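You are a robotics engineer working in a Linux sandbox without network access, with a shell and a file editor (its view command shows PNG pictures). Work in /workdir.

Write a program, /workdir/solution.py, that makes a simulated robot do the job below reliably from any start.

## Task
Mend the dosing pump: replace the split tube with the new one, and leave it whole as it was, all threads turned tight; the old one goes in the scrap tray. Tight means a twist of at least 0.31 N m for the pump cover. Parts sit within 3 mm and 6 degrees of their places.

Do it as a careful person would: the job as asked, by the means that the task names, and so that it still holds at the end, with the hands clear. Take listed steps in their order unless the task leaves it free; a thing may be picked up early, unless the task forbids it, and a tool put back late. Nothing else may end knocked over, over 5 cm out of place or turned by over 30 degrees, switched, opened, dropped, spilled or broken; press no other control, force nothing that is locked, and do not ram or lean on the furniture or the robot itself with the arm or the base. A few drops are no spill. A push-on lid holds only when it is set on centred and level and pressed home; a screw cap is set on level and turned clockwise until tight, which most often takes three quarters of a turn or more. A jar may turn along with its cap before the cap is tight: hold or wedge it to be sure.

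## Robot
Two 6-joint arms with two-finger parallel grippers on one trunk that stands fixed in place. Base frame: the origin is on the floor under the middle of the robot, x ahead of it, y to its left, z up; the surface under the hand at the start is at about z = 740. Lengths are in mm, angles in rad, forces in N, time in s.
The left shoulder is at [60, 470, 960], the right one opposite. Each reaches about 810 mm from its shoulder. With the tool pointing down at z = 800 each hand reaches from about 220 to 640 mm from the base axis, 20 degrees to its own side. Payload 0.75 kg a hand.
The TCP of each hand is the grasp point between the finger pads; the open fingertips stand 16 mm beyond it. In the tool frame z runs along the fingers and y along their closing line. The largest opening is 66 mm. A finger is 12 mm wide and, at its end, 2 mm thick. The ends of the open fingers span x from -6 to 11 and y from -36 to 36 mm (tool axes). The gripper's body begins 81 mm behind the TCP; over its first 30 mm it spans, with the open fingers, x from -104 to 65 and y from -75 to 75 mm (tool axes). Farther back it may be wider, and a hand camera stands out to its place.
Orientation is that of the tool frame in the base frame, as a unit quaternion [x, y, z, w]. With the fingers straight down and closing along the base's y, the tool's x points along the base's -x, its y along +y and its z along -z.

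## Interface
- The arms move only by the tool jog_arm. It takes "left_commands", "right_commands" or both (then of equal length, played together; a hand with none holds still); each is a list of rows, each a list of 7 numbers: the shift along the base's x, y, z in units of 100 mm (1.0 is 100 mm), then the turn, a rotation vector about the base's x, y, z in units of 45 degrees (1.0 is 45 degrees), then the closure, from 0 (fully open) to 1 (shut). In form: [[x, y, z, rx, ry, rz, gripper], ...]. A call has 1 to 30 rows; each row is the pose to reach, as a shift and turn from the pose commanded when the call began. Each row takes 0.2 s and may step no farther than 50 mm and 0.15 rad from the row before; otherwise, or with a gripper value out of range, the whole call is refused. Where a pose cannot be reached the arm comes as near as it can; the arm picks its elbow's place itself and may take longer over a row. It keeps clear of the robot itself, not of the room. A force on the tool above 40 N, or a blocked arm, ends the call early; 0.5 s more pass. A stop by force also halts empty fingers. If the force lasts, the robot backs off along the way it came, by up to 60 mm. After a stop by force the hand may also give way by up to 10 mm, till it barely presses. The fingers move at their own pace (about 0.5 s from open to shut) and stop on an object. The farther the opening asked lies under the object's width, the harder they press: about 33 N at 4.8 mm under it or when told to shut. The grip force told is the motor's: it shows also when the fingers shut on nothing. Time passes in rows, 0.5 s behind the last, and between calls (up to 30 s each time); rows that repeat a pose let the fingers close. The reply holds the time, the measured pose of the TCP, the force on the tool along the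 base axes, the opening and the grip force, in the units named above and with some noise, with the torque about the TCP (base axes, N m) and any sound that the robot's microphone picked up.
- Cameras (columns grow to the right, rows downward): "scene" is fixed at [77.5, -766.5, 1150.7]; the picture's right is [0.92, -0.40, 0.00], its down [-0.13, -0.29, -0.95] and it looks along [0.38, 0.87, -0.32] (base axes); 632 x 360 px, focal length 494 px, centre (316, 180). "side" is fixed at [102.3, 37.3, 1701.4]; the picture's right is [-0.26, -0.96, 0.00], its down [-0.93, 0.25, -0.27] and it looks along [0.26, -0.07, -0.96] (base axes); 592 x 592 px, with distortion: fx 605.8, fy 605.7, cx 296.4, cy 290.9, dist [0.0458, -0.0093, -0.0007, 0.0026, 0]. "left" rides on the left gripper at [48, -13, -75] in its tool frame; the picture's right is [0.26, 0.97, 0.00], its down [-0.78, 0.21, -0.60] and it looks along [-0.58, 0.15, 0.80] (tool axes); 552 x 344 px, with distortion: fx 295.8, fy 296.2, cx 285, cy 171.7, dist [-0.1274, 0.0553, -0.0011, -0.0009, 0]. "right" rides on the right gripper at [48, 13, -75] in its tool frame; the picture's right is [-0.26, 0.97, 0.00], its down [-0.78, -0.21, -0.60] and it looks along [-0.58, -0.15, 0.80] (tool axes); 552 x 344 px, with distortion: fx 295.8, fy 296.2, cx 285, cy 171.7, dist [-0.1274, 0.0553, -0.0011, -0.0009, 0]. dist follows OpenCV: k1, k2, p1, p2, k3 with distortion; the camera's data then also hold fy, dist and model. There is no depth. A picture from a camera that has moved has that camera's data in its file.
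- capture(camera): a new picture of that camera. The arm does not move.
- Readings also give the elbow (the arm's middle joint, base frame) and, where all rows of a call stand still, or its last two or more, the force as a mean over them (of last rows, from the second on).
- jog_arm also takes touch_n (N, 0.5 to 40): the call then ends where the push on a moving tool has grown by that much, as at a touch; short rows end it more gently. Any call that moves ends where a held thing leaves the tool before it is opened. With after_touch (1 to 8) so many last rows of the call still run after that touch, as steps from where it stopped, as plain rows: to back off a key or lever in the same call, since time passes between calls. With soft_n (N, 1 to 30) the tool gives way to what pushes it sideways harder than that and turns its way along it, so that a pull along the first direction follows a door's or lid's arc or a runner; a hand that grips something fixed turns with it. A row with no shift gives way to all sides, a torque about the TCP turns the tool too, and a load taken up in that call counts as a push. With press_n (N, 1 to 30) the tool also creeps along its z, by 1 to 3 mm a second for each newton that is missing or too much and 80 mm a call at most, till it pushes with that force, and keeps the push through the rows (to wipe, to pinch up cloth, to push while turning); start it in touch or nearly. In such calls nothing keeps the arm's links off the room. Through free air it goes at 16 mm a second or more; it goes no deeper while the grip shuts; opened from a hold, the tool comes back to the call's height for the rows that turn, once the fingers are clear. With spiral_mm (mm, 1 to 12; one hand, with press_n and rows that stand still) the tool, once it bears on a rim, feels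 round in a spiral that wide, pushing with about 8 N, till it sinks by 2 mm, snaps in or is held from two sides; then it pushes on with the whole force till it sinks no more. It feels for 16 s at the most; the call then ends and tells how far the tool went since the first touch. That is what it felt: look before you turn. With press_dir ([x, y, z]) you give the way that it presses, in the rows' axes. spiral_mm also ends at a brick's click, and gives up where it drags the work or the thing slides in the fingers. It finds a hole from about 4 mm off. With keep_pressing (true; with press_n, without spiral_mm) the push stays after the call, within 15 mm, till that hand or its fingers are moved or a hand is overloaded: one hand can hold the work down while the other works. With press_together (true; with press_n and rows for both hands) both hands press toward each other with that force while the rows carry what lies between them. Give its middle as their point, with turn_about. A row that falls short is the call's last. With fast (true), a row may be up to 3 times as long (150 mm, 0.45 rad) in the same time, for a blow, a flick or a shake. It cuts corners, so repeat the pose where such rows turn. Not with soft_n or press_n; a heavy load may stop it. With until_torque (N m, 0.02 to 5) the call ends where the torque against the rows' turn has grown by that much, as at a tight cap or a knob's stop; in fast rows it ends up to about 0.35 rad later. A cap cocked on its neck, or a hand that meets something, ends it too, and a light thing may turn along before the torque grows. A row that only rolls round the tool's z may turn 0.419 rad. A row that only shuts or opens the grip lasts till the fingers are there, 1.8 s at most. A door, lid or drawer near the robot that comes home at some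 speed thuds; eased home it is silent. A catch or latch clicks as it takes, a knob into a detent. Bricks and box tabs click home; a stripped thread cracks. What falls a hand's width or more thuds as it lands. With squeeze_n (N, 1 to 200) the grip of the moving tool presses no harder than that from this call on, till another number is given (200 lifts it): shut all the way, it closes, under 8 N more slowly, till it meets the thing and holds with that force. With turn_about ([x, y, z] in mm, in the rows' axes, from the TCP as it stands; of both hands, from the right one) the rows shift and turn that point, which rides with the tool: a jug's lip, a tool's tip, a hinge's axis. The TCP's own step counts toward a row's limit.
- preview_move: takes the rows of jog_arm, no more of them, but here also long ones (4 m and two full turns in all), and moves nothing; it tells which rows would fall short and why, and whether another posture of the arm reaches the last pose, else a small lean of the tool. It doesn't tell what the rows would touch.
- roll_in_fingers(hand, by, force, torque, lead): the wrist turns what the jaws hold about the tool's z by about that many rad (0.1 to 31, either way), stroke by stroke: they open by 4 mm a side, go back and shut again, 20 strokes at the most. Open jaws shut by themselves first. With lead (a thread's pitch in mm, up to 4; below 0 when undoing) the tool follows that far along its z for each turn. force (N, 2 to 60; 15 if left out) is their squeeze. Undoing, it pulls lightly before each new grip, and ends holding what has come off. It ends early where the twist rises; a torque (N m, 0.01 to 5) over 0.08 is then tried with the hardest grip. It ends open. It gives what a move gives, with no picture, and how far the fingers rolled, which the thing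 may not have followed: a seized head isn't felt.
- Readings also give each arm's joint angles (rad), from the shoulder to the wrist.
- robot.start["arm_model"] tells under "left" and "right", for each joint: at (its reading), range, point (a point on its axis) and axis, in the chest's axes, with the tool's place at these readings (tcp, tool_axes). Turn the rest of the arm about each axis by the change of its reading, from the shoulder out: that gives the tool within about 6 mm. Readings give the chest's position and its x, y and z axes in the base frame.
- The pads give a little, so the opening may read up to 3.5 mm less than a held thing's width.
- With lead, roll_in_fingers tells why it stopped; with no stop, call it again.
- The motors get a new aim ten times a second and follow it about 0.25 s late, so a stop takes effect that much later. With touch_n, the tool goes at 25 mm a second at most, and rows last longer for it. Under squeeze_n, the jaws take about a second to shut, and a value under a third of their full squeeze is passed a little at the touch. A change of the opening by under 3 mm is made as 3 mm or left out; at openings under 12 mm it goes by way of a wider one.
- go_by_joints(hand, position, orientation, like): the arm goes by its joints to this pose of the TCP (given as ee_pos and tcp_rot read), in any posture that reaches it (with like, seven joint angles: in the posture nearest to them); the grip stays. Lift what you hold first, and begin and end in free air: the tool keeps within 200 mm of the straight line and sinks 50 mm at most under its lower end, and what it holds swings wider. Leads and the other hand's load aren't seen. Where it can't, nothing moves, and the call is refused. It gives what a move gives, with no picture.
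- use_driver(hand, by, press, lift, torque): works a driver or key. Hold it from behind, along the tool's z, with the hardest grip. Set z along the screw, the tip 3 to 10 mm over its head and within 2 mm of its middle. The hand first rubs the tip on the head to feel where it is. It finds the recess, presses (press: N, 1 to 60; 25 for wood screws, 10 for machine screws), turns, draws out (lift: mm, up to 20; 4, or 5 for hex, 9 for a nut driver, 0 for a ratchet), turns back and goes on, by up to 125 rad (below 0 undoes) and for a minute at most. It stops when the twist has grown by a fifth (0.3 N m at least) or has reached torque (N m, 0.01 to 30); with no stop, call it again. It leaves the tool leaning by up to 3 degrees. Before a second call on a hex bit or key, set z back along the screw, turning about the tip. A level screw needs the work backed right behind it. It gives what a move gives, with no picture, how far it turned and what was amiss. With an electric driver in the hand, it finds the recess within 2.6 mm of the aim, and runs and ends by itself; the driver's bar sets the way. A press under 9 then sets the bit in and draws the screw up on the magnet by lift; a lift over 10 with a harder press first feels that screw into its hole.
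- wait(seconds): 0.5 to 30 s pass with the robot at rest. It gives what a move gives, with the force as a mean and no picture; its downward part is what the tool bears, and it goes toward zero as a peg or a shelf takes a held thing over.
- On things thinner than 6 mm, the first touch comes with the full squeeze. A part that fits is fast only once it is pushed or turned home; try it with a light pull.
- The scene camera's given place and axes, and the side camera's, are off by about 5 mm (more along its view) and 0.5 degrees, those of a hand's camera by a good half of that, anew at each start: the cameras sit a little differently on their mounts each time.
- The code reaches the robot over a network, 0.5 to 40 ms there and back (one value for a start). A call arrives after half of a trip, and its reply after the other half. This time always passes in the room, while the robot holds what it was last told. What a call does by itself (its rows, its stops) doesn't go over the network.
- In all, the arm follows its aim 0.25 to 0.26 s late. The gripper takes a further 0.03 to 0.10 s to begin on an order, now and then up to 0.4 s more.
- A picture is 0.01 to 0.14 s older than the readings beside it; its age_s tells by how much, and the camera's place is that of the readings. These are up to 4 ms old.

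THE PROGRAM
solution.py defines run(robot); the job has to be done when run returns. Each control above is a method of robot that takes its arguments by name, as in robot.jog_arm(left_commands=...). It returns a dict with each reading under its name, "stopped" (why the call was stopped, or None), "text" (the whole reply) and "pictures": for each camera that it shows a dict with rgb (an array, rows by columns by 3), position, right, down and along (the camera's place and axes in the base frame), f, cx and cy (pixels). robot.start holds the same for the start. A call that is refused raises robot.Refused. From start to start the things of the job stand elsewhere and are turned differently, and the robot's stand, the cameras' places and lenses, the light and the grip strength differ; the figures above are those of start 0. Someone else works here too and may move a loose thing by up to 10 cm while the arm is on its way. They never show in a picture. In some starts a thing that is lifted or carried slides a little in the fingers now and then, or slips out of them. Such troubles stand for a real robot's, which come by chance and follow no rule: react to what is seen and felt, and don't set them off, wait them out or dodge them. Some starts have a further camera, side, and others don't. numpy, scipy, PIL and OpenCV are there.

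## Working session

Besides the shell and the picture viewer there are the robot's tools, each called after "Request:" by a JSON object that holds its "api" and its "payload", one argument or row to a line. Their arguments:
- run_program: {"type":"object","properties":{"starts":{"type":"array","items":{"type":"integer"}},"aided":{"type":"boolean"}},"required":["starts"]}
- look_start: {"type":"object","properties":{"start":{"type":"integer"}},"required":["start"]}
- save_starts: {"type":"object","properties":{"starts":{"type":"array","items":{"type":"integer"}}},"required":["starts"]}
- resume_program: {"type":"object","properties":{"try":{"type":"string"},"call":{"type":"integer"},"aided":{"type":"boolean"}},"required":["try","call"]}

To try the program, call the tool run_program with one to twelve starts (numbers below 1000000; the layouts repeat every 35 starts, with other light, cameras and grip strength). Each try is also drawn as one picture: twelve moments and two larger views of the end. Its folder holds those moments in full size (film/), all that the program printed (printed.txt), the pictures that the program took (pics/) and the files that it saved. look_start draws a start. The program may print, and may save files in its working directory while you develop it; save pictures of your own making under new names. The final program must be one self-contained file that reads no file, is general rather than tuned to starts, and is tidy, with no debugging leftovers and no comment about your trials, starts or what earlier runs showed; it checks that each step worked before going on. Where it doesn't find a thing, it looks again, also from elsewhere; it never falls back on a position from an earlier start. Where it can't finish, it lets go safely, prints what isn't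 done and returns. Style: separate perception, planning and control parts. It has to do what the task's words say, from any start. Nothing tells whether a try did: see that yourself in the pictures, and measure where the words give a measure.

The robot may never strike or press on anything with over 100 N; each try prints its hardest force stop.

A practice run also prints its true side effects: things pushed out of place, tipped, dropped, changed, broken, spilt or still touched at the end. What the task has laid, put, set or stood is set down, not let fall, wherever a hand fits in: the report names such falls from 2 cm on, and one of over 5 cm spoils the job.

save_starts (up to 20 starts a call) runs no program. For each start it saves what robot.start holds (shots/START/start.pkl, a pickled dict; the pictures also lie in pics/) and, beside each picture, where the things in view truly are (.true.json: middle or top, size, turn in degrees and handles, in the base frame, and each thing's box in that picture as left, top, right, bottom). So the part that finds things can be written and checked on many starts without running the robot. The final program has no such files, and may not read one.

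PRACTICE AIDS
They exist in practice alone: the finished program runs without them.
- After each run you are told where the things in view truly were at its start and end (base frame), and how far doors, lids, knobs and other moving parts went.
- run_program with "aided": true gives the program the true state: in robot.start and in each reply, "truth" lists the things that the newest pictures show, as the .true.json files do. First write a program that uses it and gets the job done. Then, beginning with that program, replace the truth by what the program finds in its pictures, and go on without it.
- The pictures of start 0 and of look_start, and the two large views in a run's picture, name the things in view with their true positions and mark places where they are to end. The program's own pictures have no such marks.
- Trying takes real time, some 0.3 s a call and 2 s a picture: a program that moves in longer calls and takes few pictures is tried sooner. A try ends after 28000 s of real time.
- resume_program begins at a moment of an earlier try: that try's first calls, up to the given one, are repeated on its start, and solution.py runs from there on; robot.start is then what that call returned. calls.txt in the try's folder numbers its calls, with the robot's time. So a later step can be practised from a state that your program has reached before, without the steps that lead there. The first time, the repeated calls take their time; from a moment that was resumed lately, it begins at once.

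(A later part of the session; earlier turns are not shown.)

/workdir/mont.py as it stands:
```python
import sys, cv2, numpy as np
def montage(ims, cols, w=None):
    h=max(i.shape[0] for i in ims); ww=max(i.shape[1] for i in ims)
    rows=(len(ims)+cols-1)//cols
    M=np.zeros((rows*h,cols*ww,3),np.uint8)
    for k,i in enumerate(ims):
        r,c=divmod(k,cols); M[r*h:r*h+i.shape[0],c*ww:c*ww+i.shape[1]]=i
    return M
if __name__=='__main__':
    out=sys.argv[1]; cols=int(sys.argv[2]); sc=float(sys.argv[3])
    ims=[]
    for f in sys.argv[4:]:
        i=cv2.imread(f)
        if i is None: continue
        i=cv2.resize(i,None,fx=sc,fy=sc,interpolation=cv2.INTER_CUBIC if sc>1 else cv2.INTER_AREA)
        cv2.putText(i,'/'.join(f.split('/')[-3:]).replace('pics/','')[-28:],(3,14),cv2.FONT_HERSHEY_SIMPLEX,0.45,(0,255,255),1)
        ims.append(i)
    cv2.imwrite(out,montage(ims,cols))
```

View /workdir/v/m1.png

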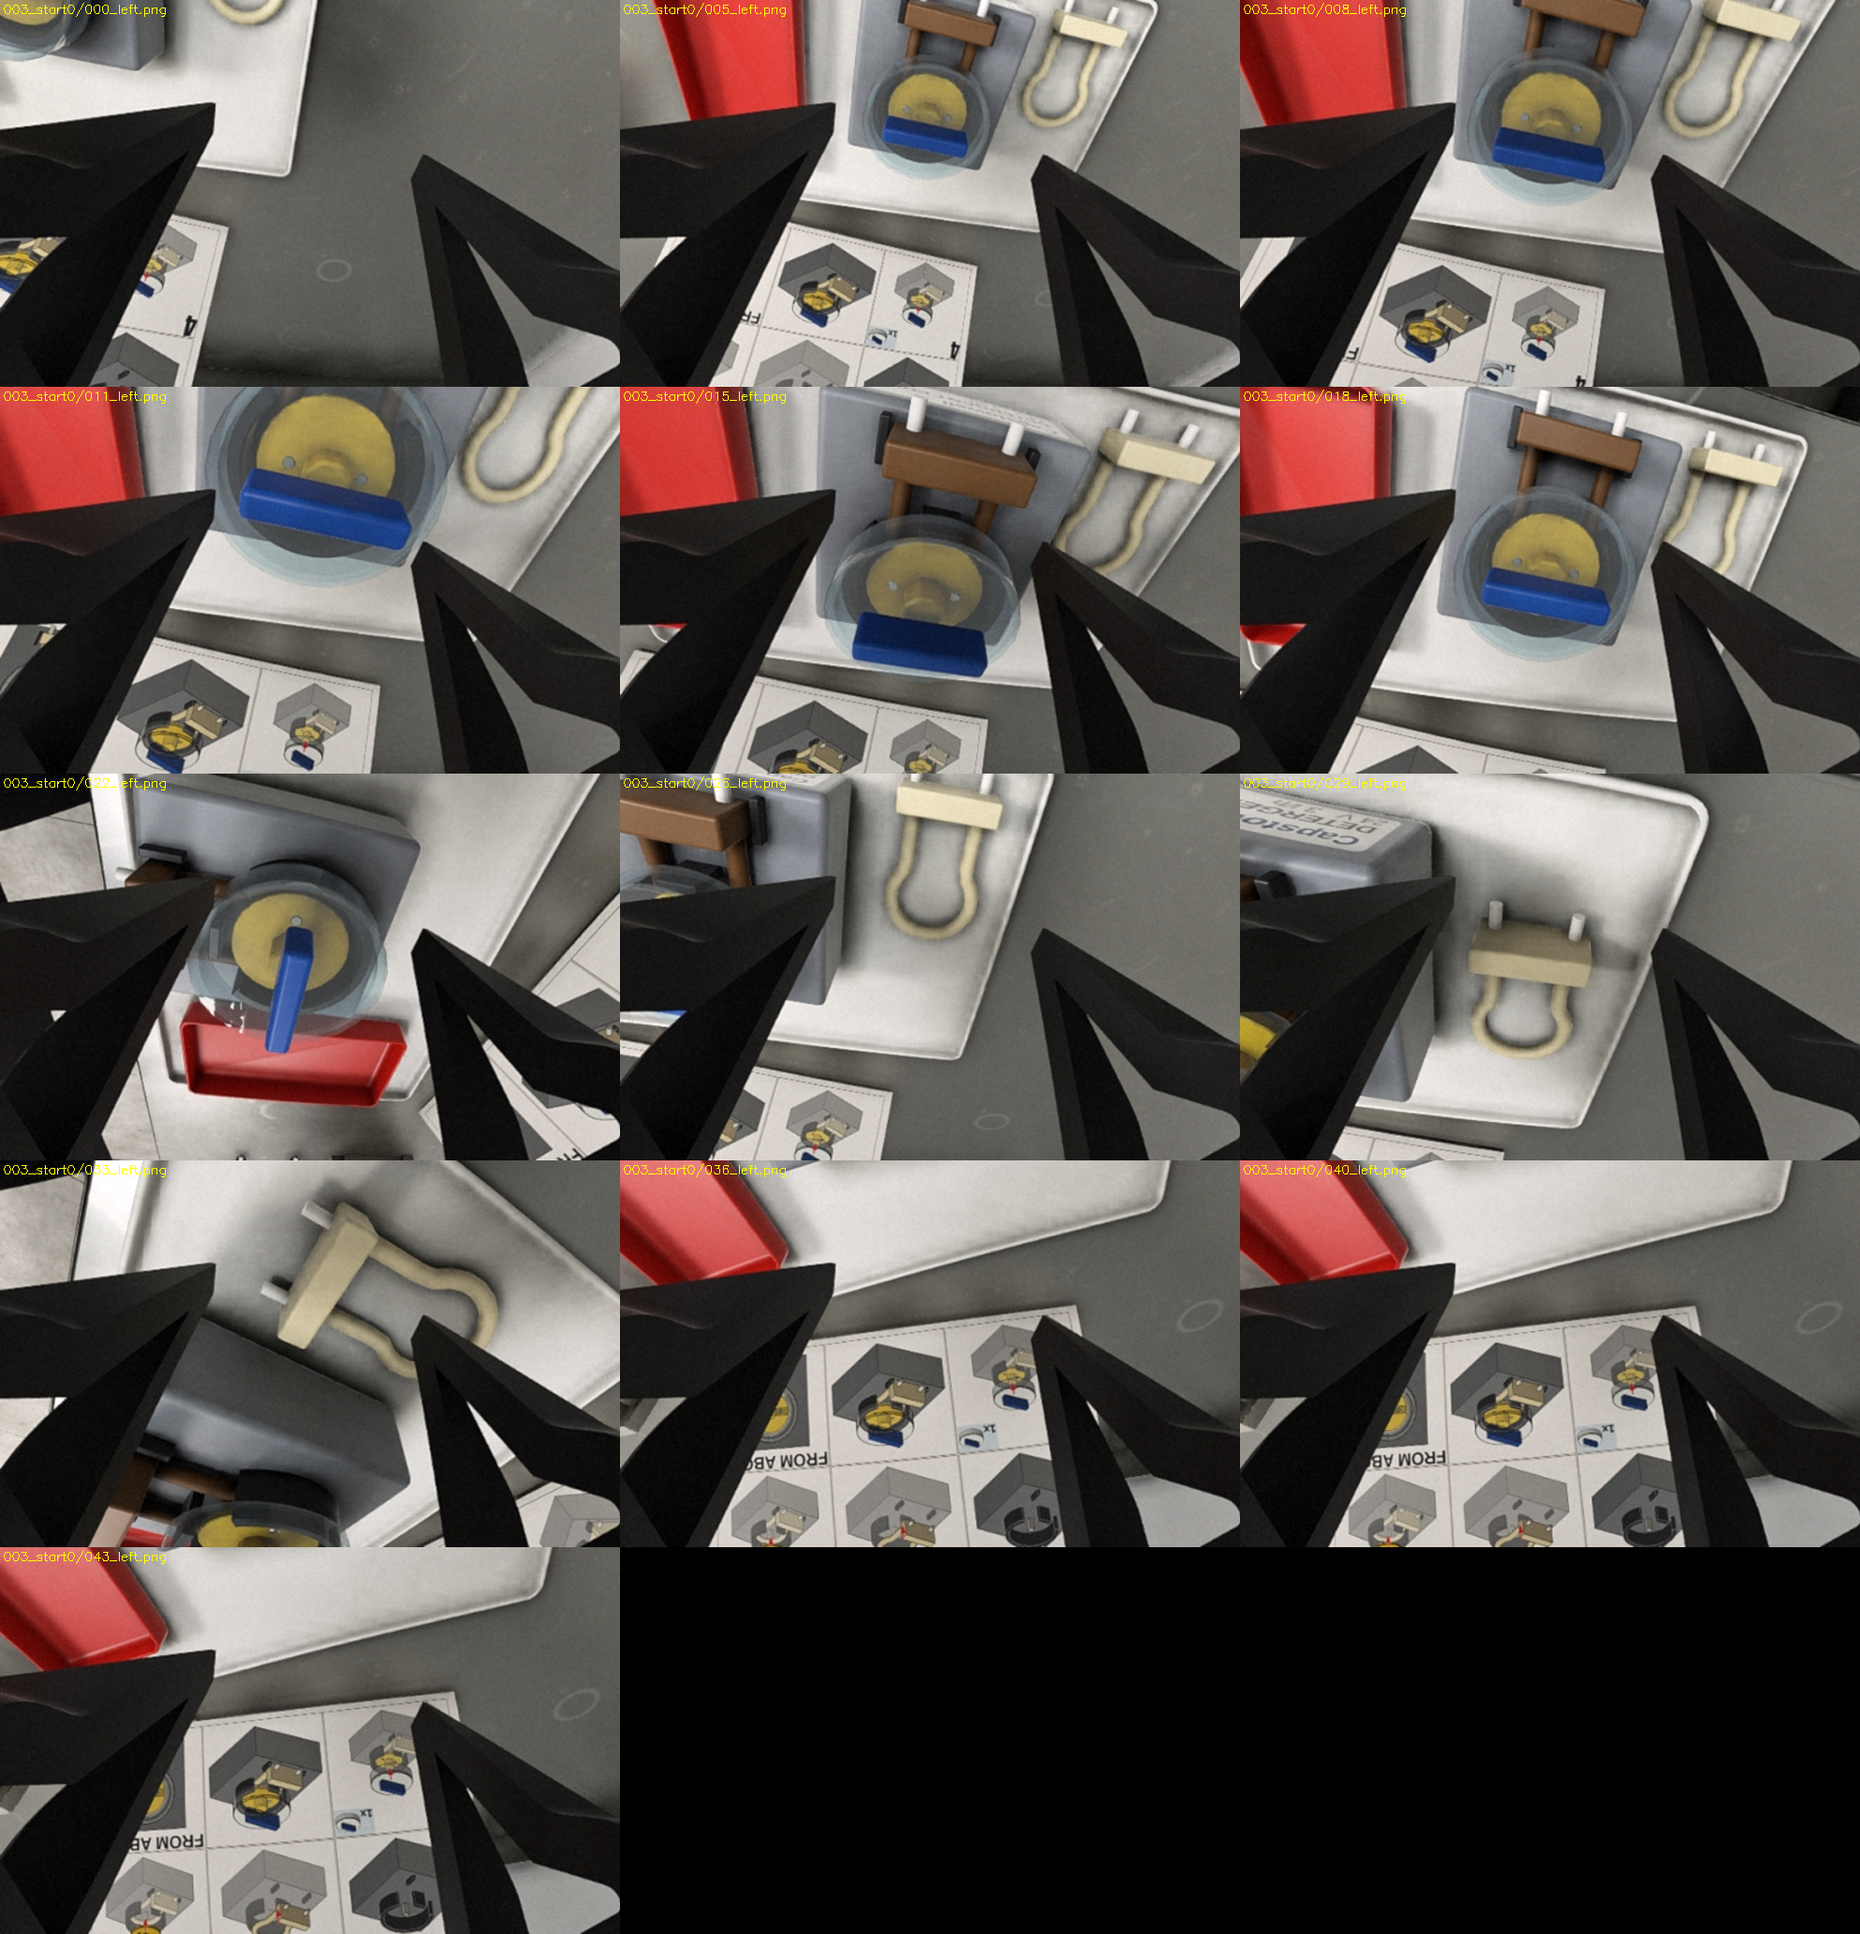

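```bash
cd /workdir; cat > solution.py <<'E'
import numpy as np, time, pickle
from scipy.spatial.transform import Rotation as Rot
np.set_printoptions(suppress=True,precision=2,linewidth=200)
DOWN=Rot.from_quat([0,1,0,0])
def E(s,a): return Rot.from_euler(s,a,degrees=True)
def run(robot):
    st={'r':robot.start}
    log=[]
    def pose(h):
        r=st['r']; return np.array(r[h+'_ee_pos']),Rot.from_quat(r[h+'_tcp_rot'])
    def move(h,p,R,g=0,**k):
        p0,R0=pose(h); d=np.array(p)-p0; rv=(R*R0.inv()).as_rotvec()
        n=int(max(2,np.ceil(np.linalg.norm(d)/30),np.ceil(np.linalg.norm(rv)/0.12)))
        rows=[list(d*(i+1)/n/100)+list(rv*(i+1)/n/(np.pi/4))+[g] for i in range(n)]
        t=time.time()
        st['r']=robot.jog_arm(**{h+'_commands':rows+[rows[-1]]},**k)
        p1,R1=pose(h)
        print('move',h,np.array(p),'err',p1-p,np.degrees((R1*R.inv()).as_rotvec()),st['r']['stopped'],st['r'][h+'_ft_force'],round(time.time()-t,2))
    def cap(h):
        r=robot.capture(camera=h); log.append((h,{k:v for k,v in st['r'].items() if k!='pictures'},r['pictures'][h],r.get('truth')))
    c=np.array([370,-15,0])
    move('left',[300,330,1050],DOWN)
    h='right'
    for p,R in [([450,-200,1020],E('y',-20)*DOWN),([560,-230,900],E('y',-25)*DOWN),([570,-130,900],E('y',-30)*DOWN),([590,-20,900],E('z',20)*E('y',-40)*DOWN),([620,-20,990],E('z',20)*E('y',-45)*DOWN),([630,-130,990],E('y',-35)*DOWN),([620,-240,990],E('y',-35)*DOWN),
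                (c+[-60,0,1000],DOWN),(c+[-40,0,930],DOWN),(c+[-50,0,880],DOWN),(c+[-110,0,870],E('y',-20)*DOWN),(c+[-110,0,830],E('y',-35)*DOWN),(c+[-60,-60,950],E('z',45)*DOWN),(c+[-60,-60,860],E('z',45)*E('y',-20)*DOWN),(c+[0,-90,900],E('z',90)*E('y',-10)*DOWN),(c+[0,-100,850],E('z',90)*E('y',-40)*DOWN),
                (c+[0,-40,930],E('z',90)*DOWN),(c+[0,0,910],E('z',90)*DOWN),(c+[30,-30,900],E('z',135)*DOWN),(c+[30,-30,910],E('z',180)*DOWN)]:
        move(h,p,R); move(h,p,R)
        cap(h)
    pickle.dump(log,open('log.pkl','wb'))
    print(st['r']['text'])
E
```

```text
(no output)
```

Request:
{"api": "run_program", "payload": {
  "starts": [0],
  "aided": true
}}

```text
start 0: the program ran to its end; ended at 60 s after 61 calls; force stops 0; side effects: none; picture: runs/004_start0/film.png
truly, at the start (base frame, mm): dosing pump middle [355.0, -15.0, 789.0], turned -91.0 degrees; new tube middle [329.0, 113.0, 760.0], turned -88.0 degrees; pump rotor middle [370.0, -15.0, 825.0], turned -91.0 degrees; pump cover middle [370.0, -15.0, 849.0], turned -91.0 degrees; split tube middle [342.0, -14.0, 822.0], turned -91.0 degrees; scrap tray top [397.0, -193.0, 749.0], turned -88.0 degrees; service tray middle [402.0, -45.0, 748.0], turned -88.0 degrees; scrap tray middle [397.0, -193.0, 760.0], turned -88.0 degrees
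truly, at the end (base frame, mm): dosing pump middle [355.0, -15.0, 789.0], turned -91.0 degrees; new tube middle [329.0, 113.0, 760.0], turned -88.0 degrees; pump rotor middle [370.0, -15.0, 825.0], turned -90.0 degrees; pump cover middle [370.0, -15.0, 849.0], turned -91.0 degrees; split tube middle [342.0, -15.0, 822.0], turned -90.0 degrees; scrap tray top [397.0, -193.0, 749.0], turned -88.0 degrees; service tray middle [402.0, -45.0, 748.0], turned -88.0 degrees; scrap tray middle [397.0, -193.0, 760.0], turned -88.0 degrees; pump leaflet middle [710.0, -104.0, 873.0], turned -96.0 degrees
 -0.5] [ 0.23 -0.17  0.04] None [1.9, 9.8, -2.4] 1.01
move right [260 -15 830] err [ 4.3  1.5 13. ] [ 1.49 -0.28  0.23] None [0.5, 2.4, 3.4] 1.17
move right [260 -15 830] err [-0.4 -3.7 -2.7] [-0.62 -0.02  0.05] None [0.0, -7.1, 2.0] 1.41
move right [310 -75 950] err [-3.7  2.6 -0.9] [-0.27  1.25 -0.69] None [-5.5, -8.6, -2.7] 2.1
move right [310 -75 950] err [ 1.   3.1 -1.5] [-0.04  0.11  0.03] None [3.1, 5.9, 2.2] 1.06
move right [310 -75 860] err [ 1.6 -3.8 -4.3] [-0.52 -0.18  0.18] None [5.4, 8.3, -3.2] 1.17
move right [310 -75 860] err [-0.3 -3.1 -2.9] [-0.47  0.11 -0.04] None [3.5, 2.6, -3.2] 1.14
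move right [ 370 -105  900] err [-4.   3.8  9. ] [ 1.28  1.57 -0.27] None [-7.1, -6.8, -1.0] 1.88
move right [ 370 -105  900] err [3.  1.8 3. ] [ 0.38 -0.36  0.38] None [-1.1, -0.2, 2.5] 0.99
move right [ 370 -115  850] err [0.  2.  1.7] [ 0.02  0.24 -0.17] None [0.5, 2.2, 4.2] 1.49
move right [ 370 -115  850] err [-0.6 -0.3 -0.7] [-0.05  0.31 -0.15] None [0.6, 2.2, 2.9] 1.1
move right [370 -55 930] err [ 0.4 -4.  -5.3] [-0.49  0.32  0.81] None [-7.7, -10.1, -1.5] 1.67
move right [370 -55 930] err [ 2.1 -1.5 -1.2] [-0.08 -0.08 -0.16] None [-6.5, -10.6, -2.1] 0.97
move right [370 -15 910] err [-1.   1.3  0.2] [-0.08 -0.08  0.  ] None [-8.6, -13.2, -1.6] 0.95
move right [370 -15 910] err [-1.   1.2  0.2] [-0.08 -0.08 -0.16] None [-7.7, -12.1, -2.0] 1.09
move right [400 -45 900] err [-0.9  1.6 -8.4] [-0.28  1.73 -0.18] None [8.4, 10.8, 1.0] 1.56
move right [400 -45 900] err [ 1.3 -0.4 -2.3] [-0.02  0.26 -0.18] None [10.7, 13.1, -0.2] 0.73
move right [400 -45 910] err [-2.8 -0.8 -0.2] [0.11 1.72 0.23] None [-2.2, -2.0, -3.7] 1.36
move right [400 -45 910] err [ 2.5 -0.4 -0.1] [0.23 0.11 0.34] None [4.1, 6.1, -1.6] 0.9
time_s: 60.0
left_ee_pos: [302.2, 328.2, 1052.9]
left_tcp_rot: [-0.001, 1.0, -0.003, 0.001]
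left_ft_force: [6.0, -5.4, 1.7]
left_moment: [-0.01, -0.12, 0.14]
left_width: 66.0
left_gripper_force: 0.1
left_joint angles: [0.527, -0.262, 0.0, 1.874, 0.003, 1.524, 0.527]
left_elbow: [43.0, 480.0, 1265.2]
right_ee_pos: [402.5, -45.4, 909.9]
right_tcp_rot: [1.0, 0.003, -0.001, -0.002]
right_ft_force: [4.1, 6.1, -1.6]
right_moment: [0.02, 0.03, 0.03]
right_width: 66.0
right_gripper_force: 0.0
right_joint angles: [0.89, 0.744, 0.0, 0.93, 0.003, 1.466, -2.258]
right_elbow: [215.0, -277.9, 1141.0]
right joints allow a turn about the tool's z of: [5.236, -0.698]
chest position: [-0.0, 0.0, 960.0]
chest axes: [[1.0, 0.0, 0.0], [0.0, 1.0, 0.0], [0.0, 0.0, 1.0]]
```

```bash
cd /workdir; ls runs/004_start0; F=(runs/004_start0/pics/*right.png); python3 mont.py v/m1.png 3 1.15 ${F[@]:2:6};  python3 mont.py v/m2.png 3 1.15 ${F[@]:8:13}
```

```text
calls.txt
film
film.png
log.pkl
pics
printed.txt
solution.py
```

View /workdir/v/m1.png

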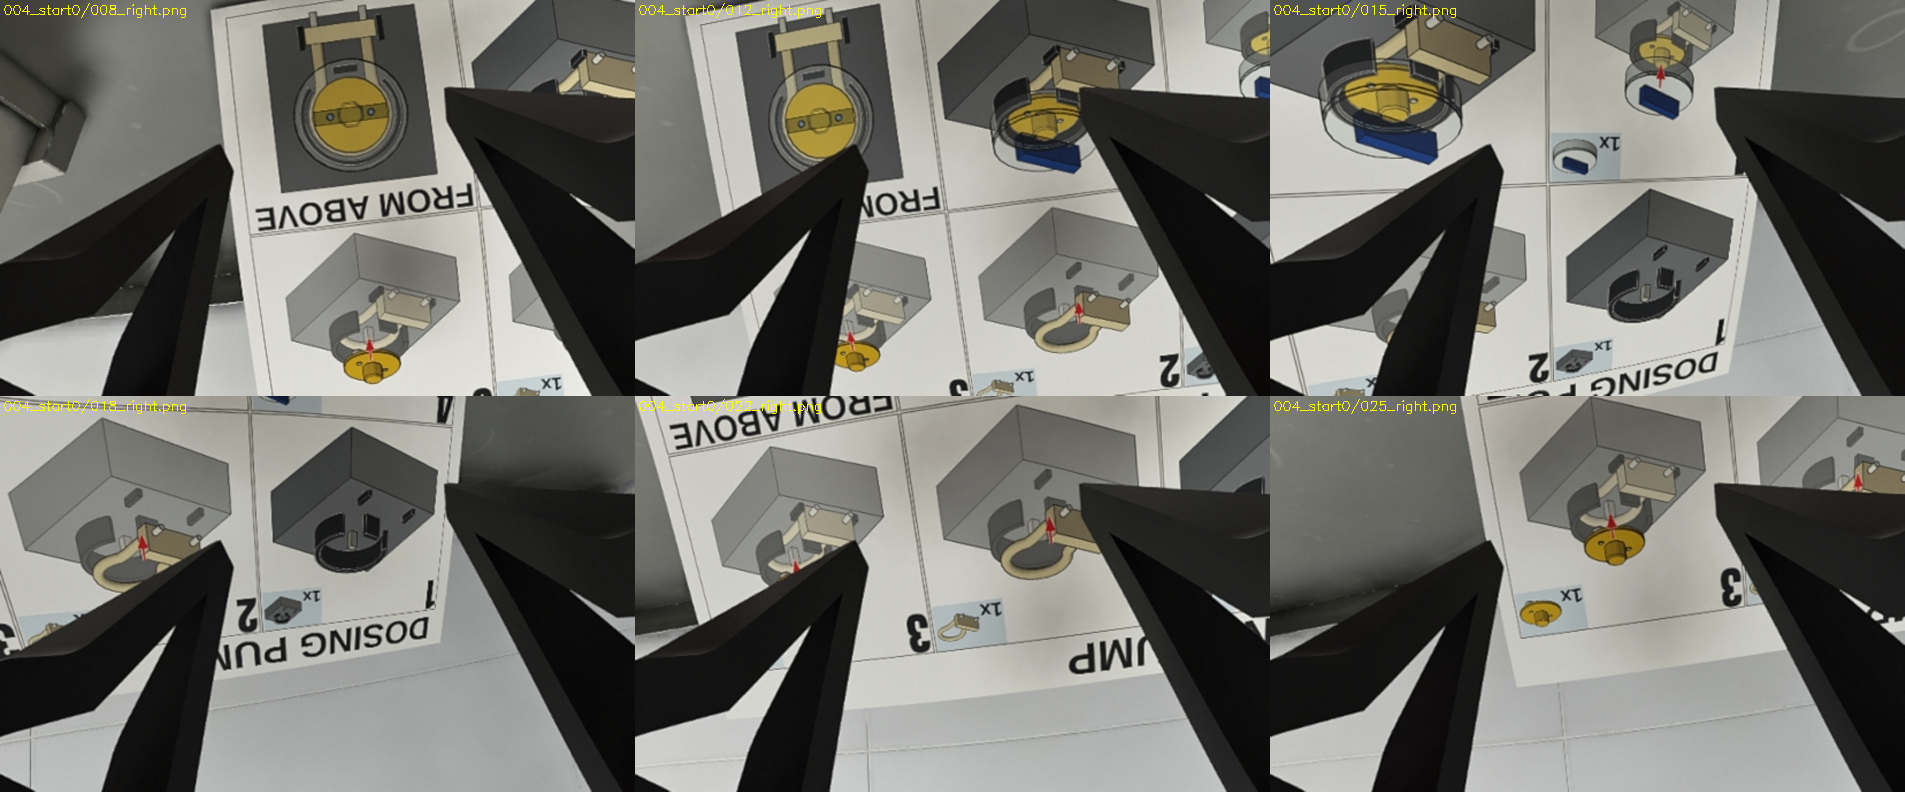

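View /workdir/v/m2.png

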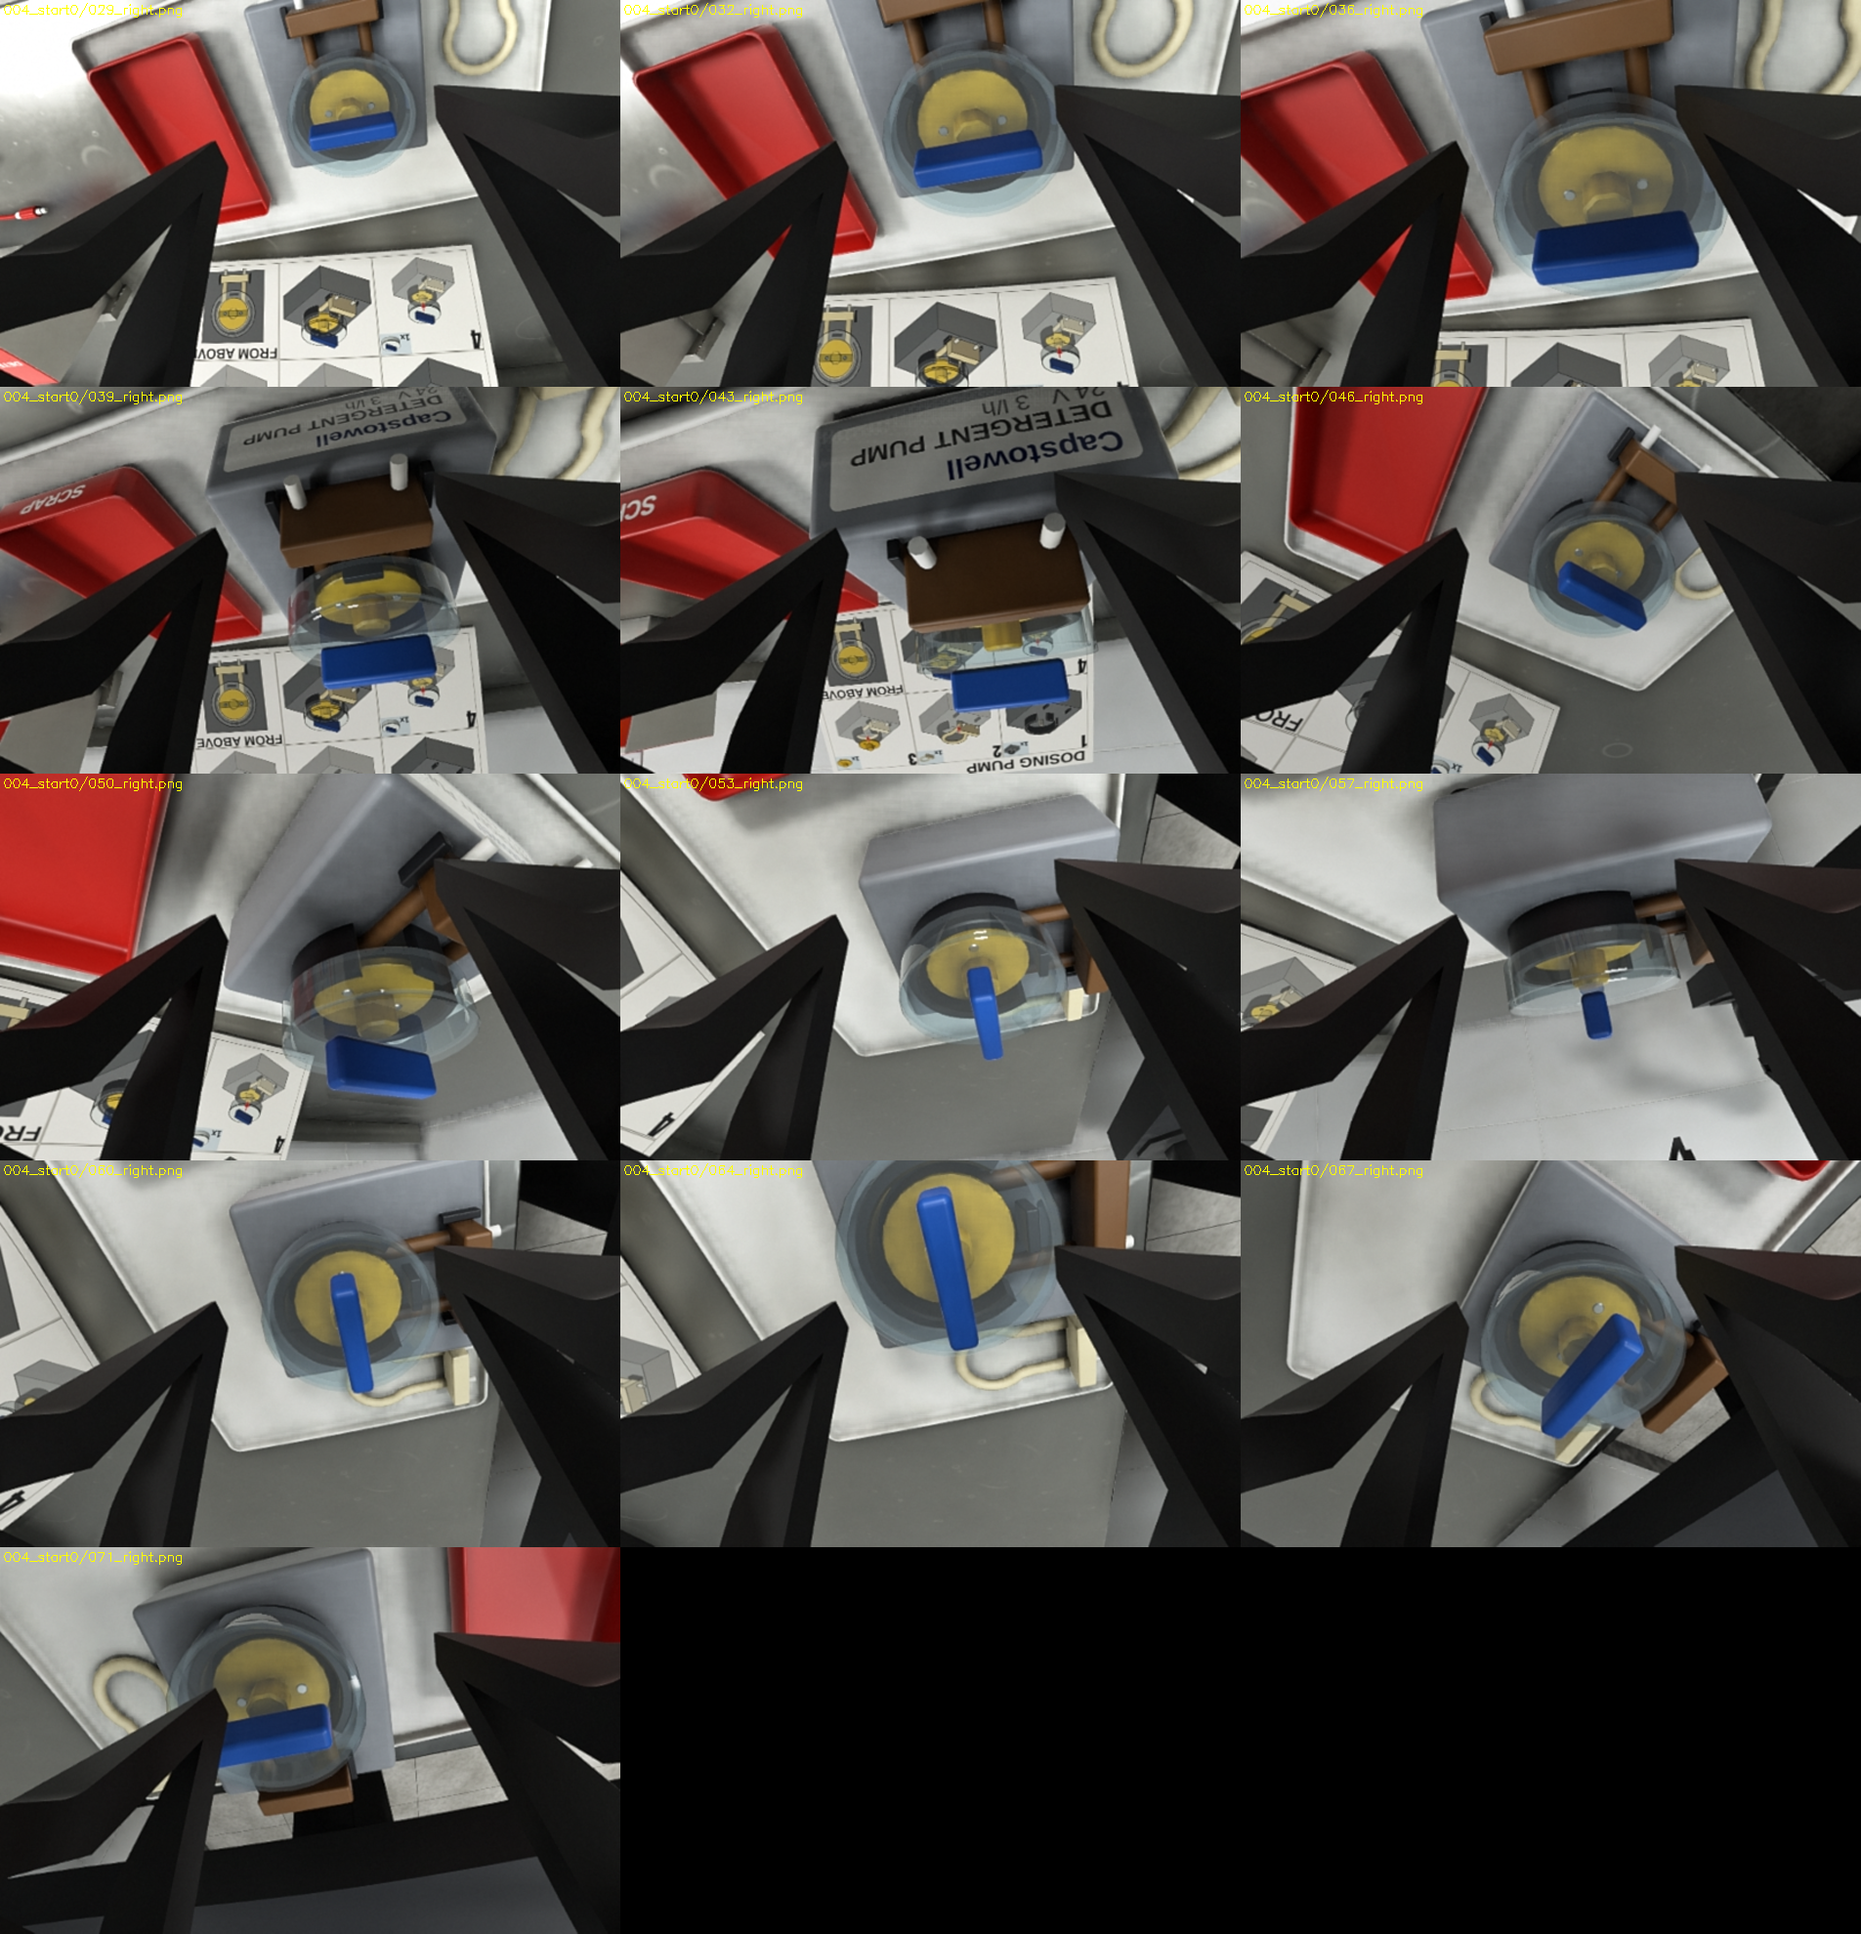

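```bash
cd /workdir; python3 -c "
import cv2,numpy as np
from mont import montage
P='runs/004_start0/pics/'
def crop(f,x,y,w,h,s):
    i=cv2.imread(P+f)[y:y+h,x:x+w]; return cv2.resize(i[::-1,::-1],None,fx=s,fy=s,interpolation=cv2.INTER_CUBIC)
cv2.imwrite('v/m1.png',montage([crop('008_right.png',220,0,180,170,5),crop('018_right.png',220,20,180,170,5),crop('015_right.png',20,0,190,170,5),crop('008_right.png',235,174,180,170,5)],2))
"
```

```text
(no output)
```

View /workdir/v/m1.png

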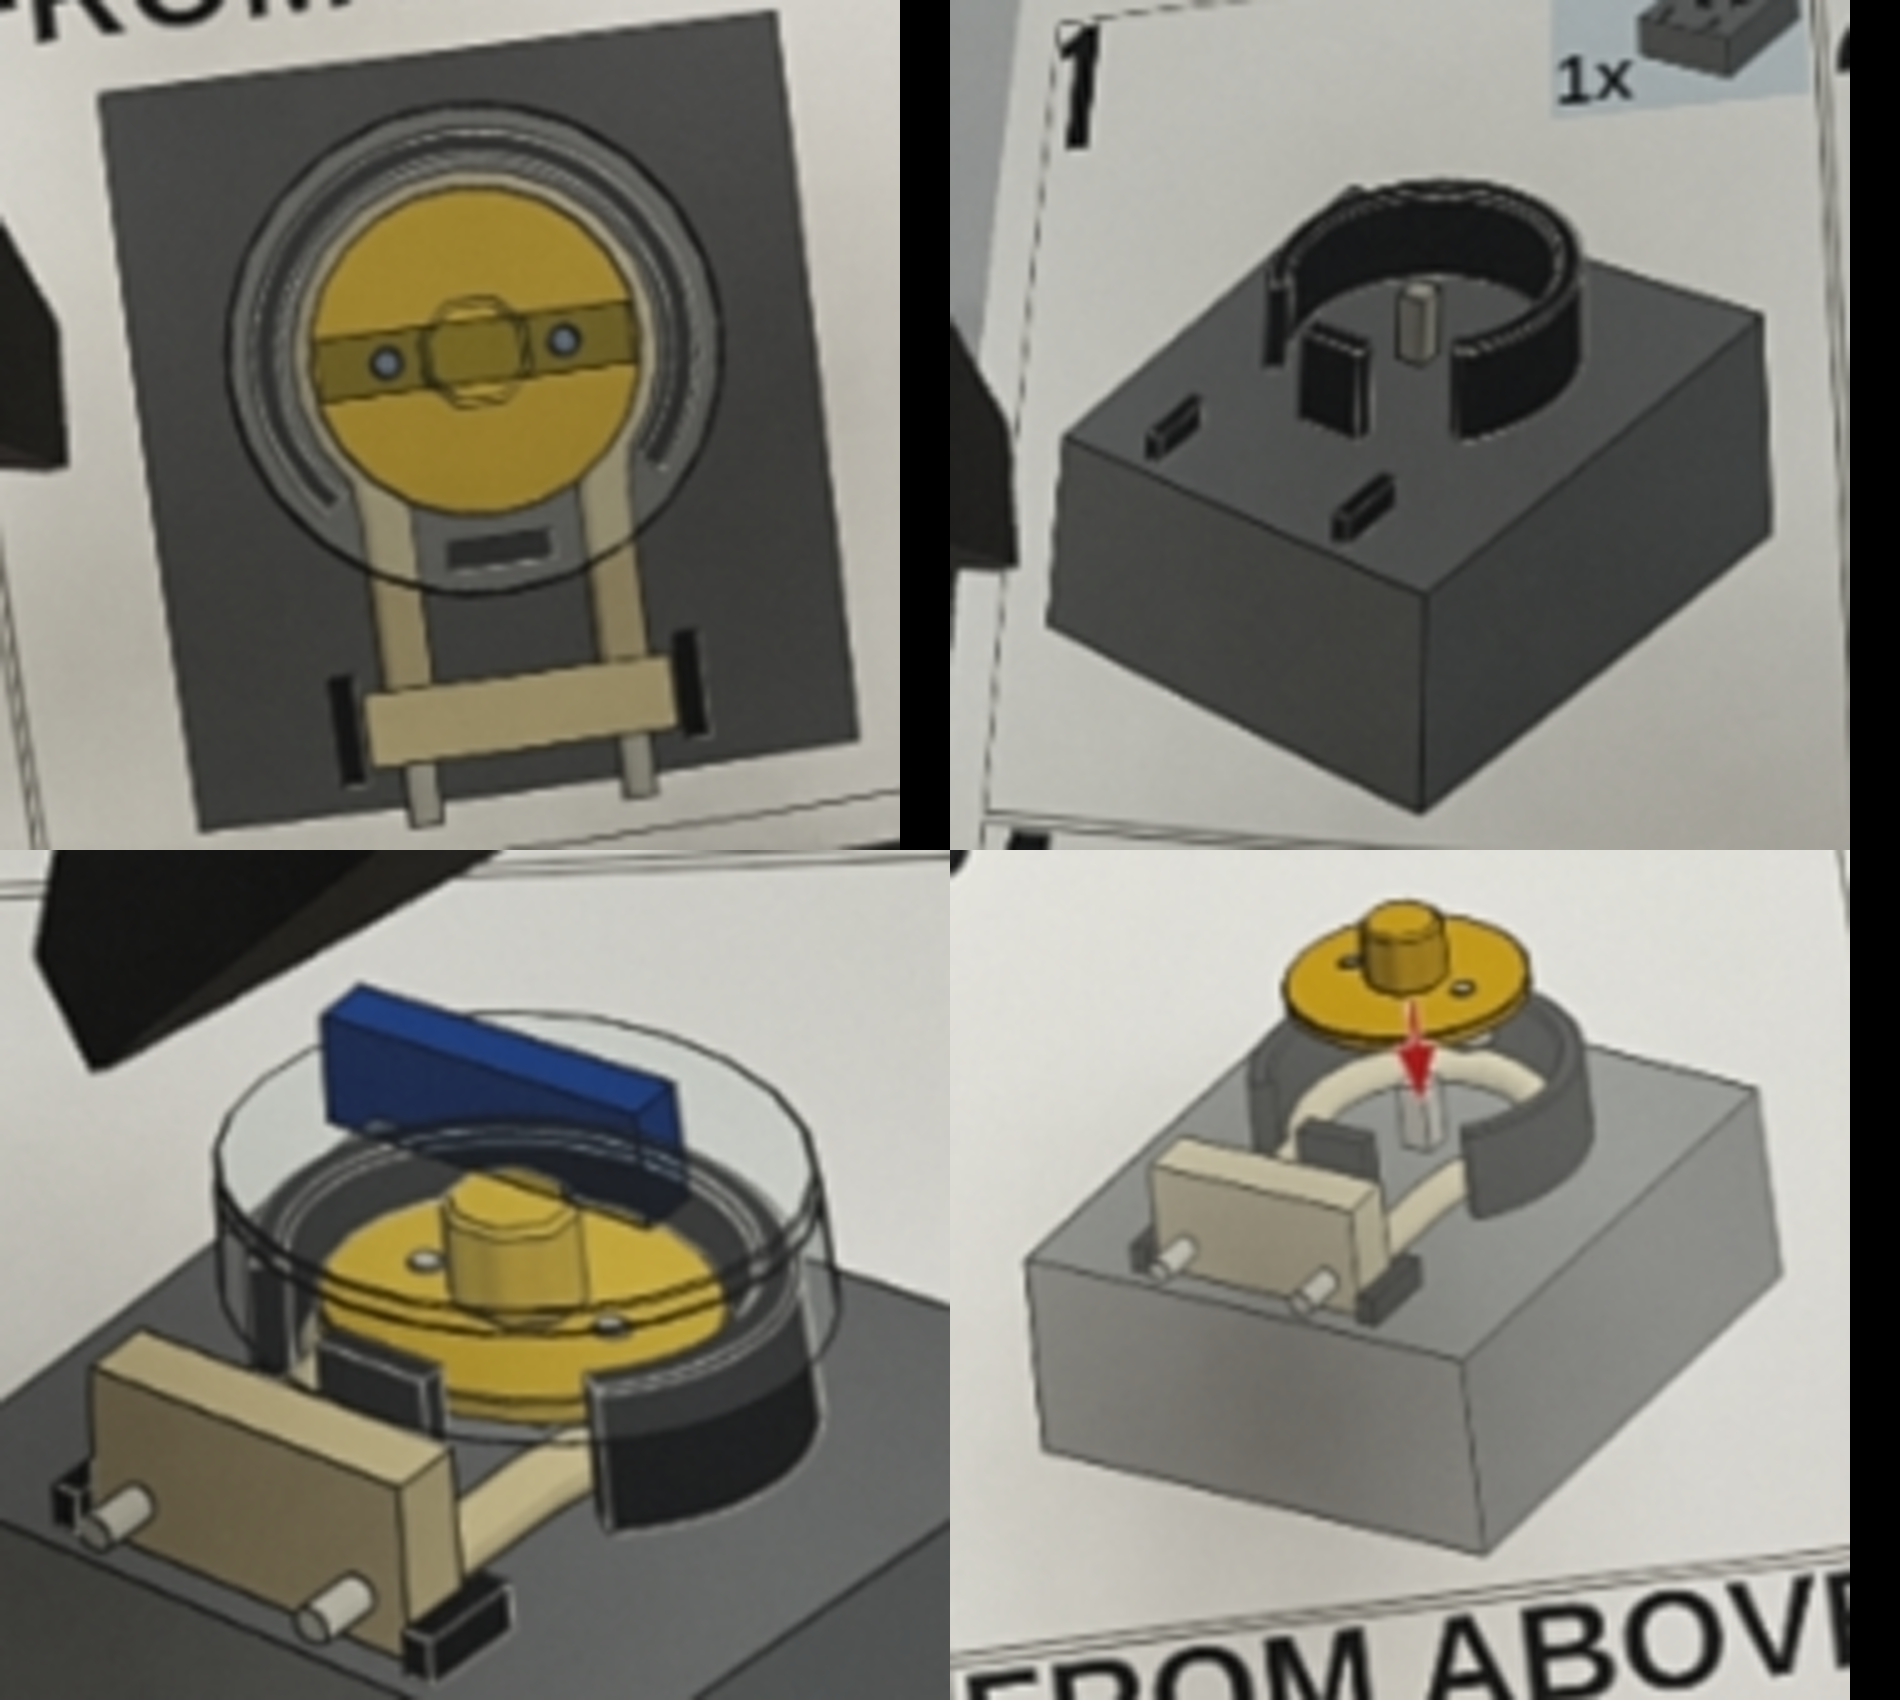

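```bash
cd /workdir; cat > rect.py <<'E'
import cv2,numpy as np,json
P='runs/004_start0/pics/008_right'
im=cv2.imread(P+'.png'); c=json.load(open(P+'.json'))
K=np.array([[c['f'],0,c['cx']],[0,c['fy'],c['cy']],[0,0,1]]); D=np.array(c['dist'])
pts=np.array([[97,93],[777,9],[860,740],[200,832]],float)
px=np.stack([220+180-pts[:,0]/5-0.5,170-pts[:,1]/5-0.5],1)
un=cv2.undistortPoints(px[:,None],K,D)[:,0]
# plan: x right, y up, origin at ring centre
W=np.array([[-65,57.5],[65,57.5],[65,-87.5],[-65,-87.5]],np.float32)
H=cv2.getPerspectiveTransform(W,un.astype(np.float32))
s=10
xs=(np.arange(1400)-700)/s; ys=(620-np.arange(1620))/s
X,Y=np.meshgrid(xs,ys); q=np.stack([X,Y,np.ones_like(X)],-1)@H.T; q/=q[...,2:]
uv=cv2.projectPoints(q.reshape(-1,3),np.zeros(3),np.zeros(3),K,D)[0].reshape(*X.shape,2).astype(np.float32)
o=cv2.remap(im,uv[...,0],uv[...,1],cv2.INTER_CUBIC)
o=np.clip((o/255.)**0.7*300,0,255).astype(np.uint8)
for x in range(-60,61,10):
    for y in range(-90,61,10): cv2.circle(o,(700+x*s,620-y*s),2,(0,0,255),-1)
    cv2.putText(o,str(x),(690+x*s,14),0,0.5,(0,0,255),1)
for y in range(-90,61,10): cv2.putText(o,str(y),(2,625-y*s),0,0.5,(0,0,255),1)
cv2.imwrite('v/m1.png',o)
E
python3 rect.py
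```

```text
(no output)
```

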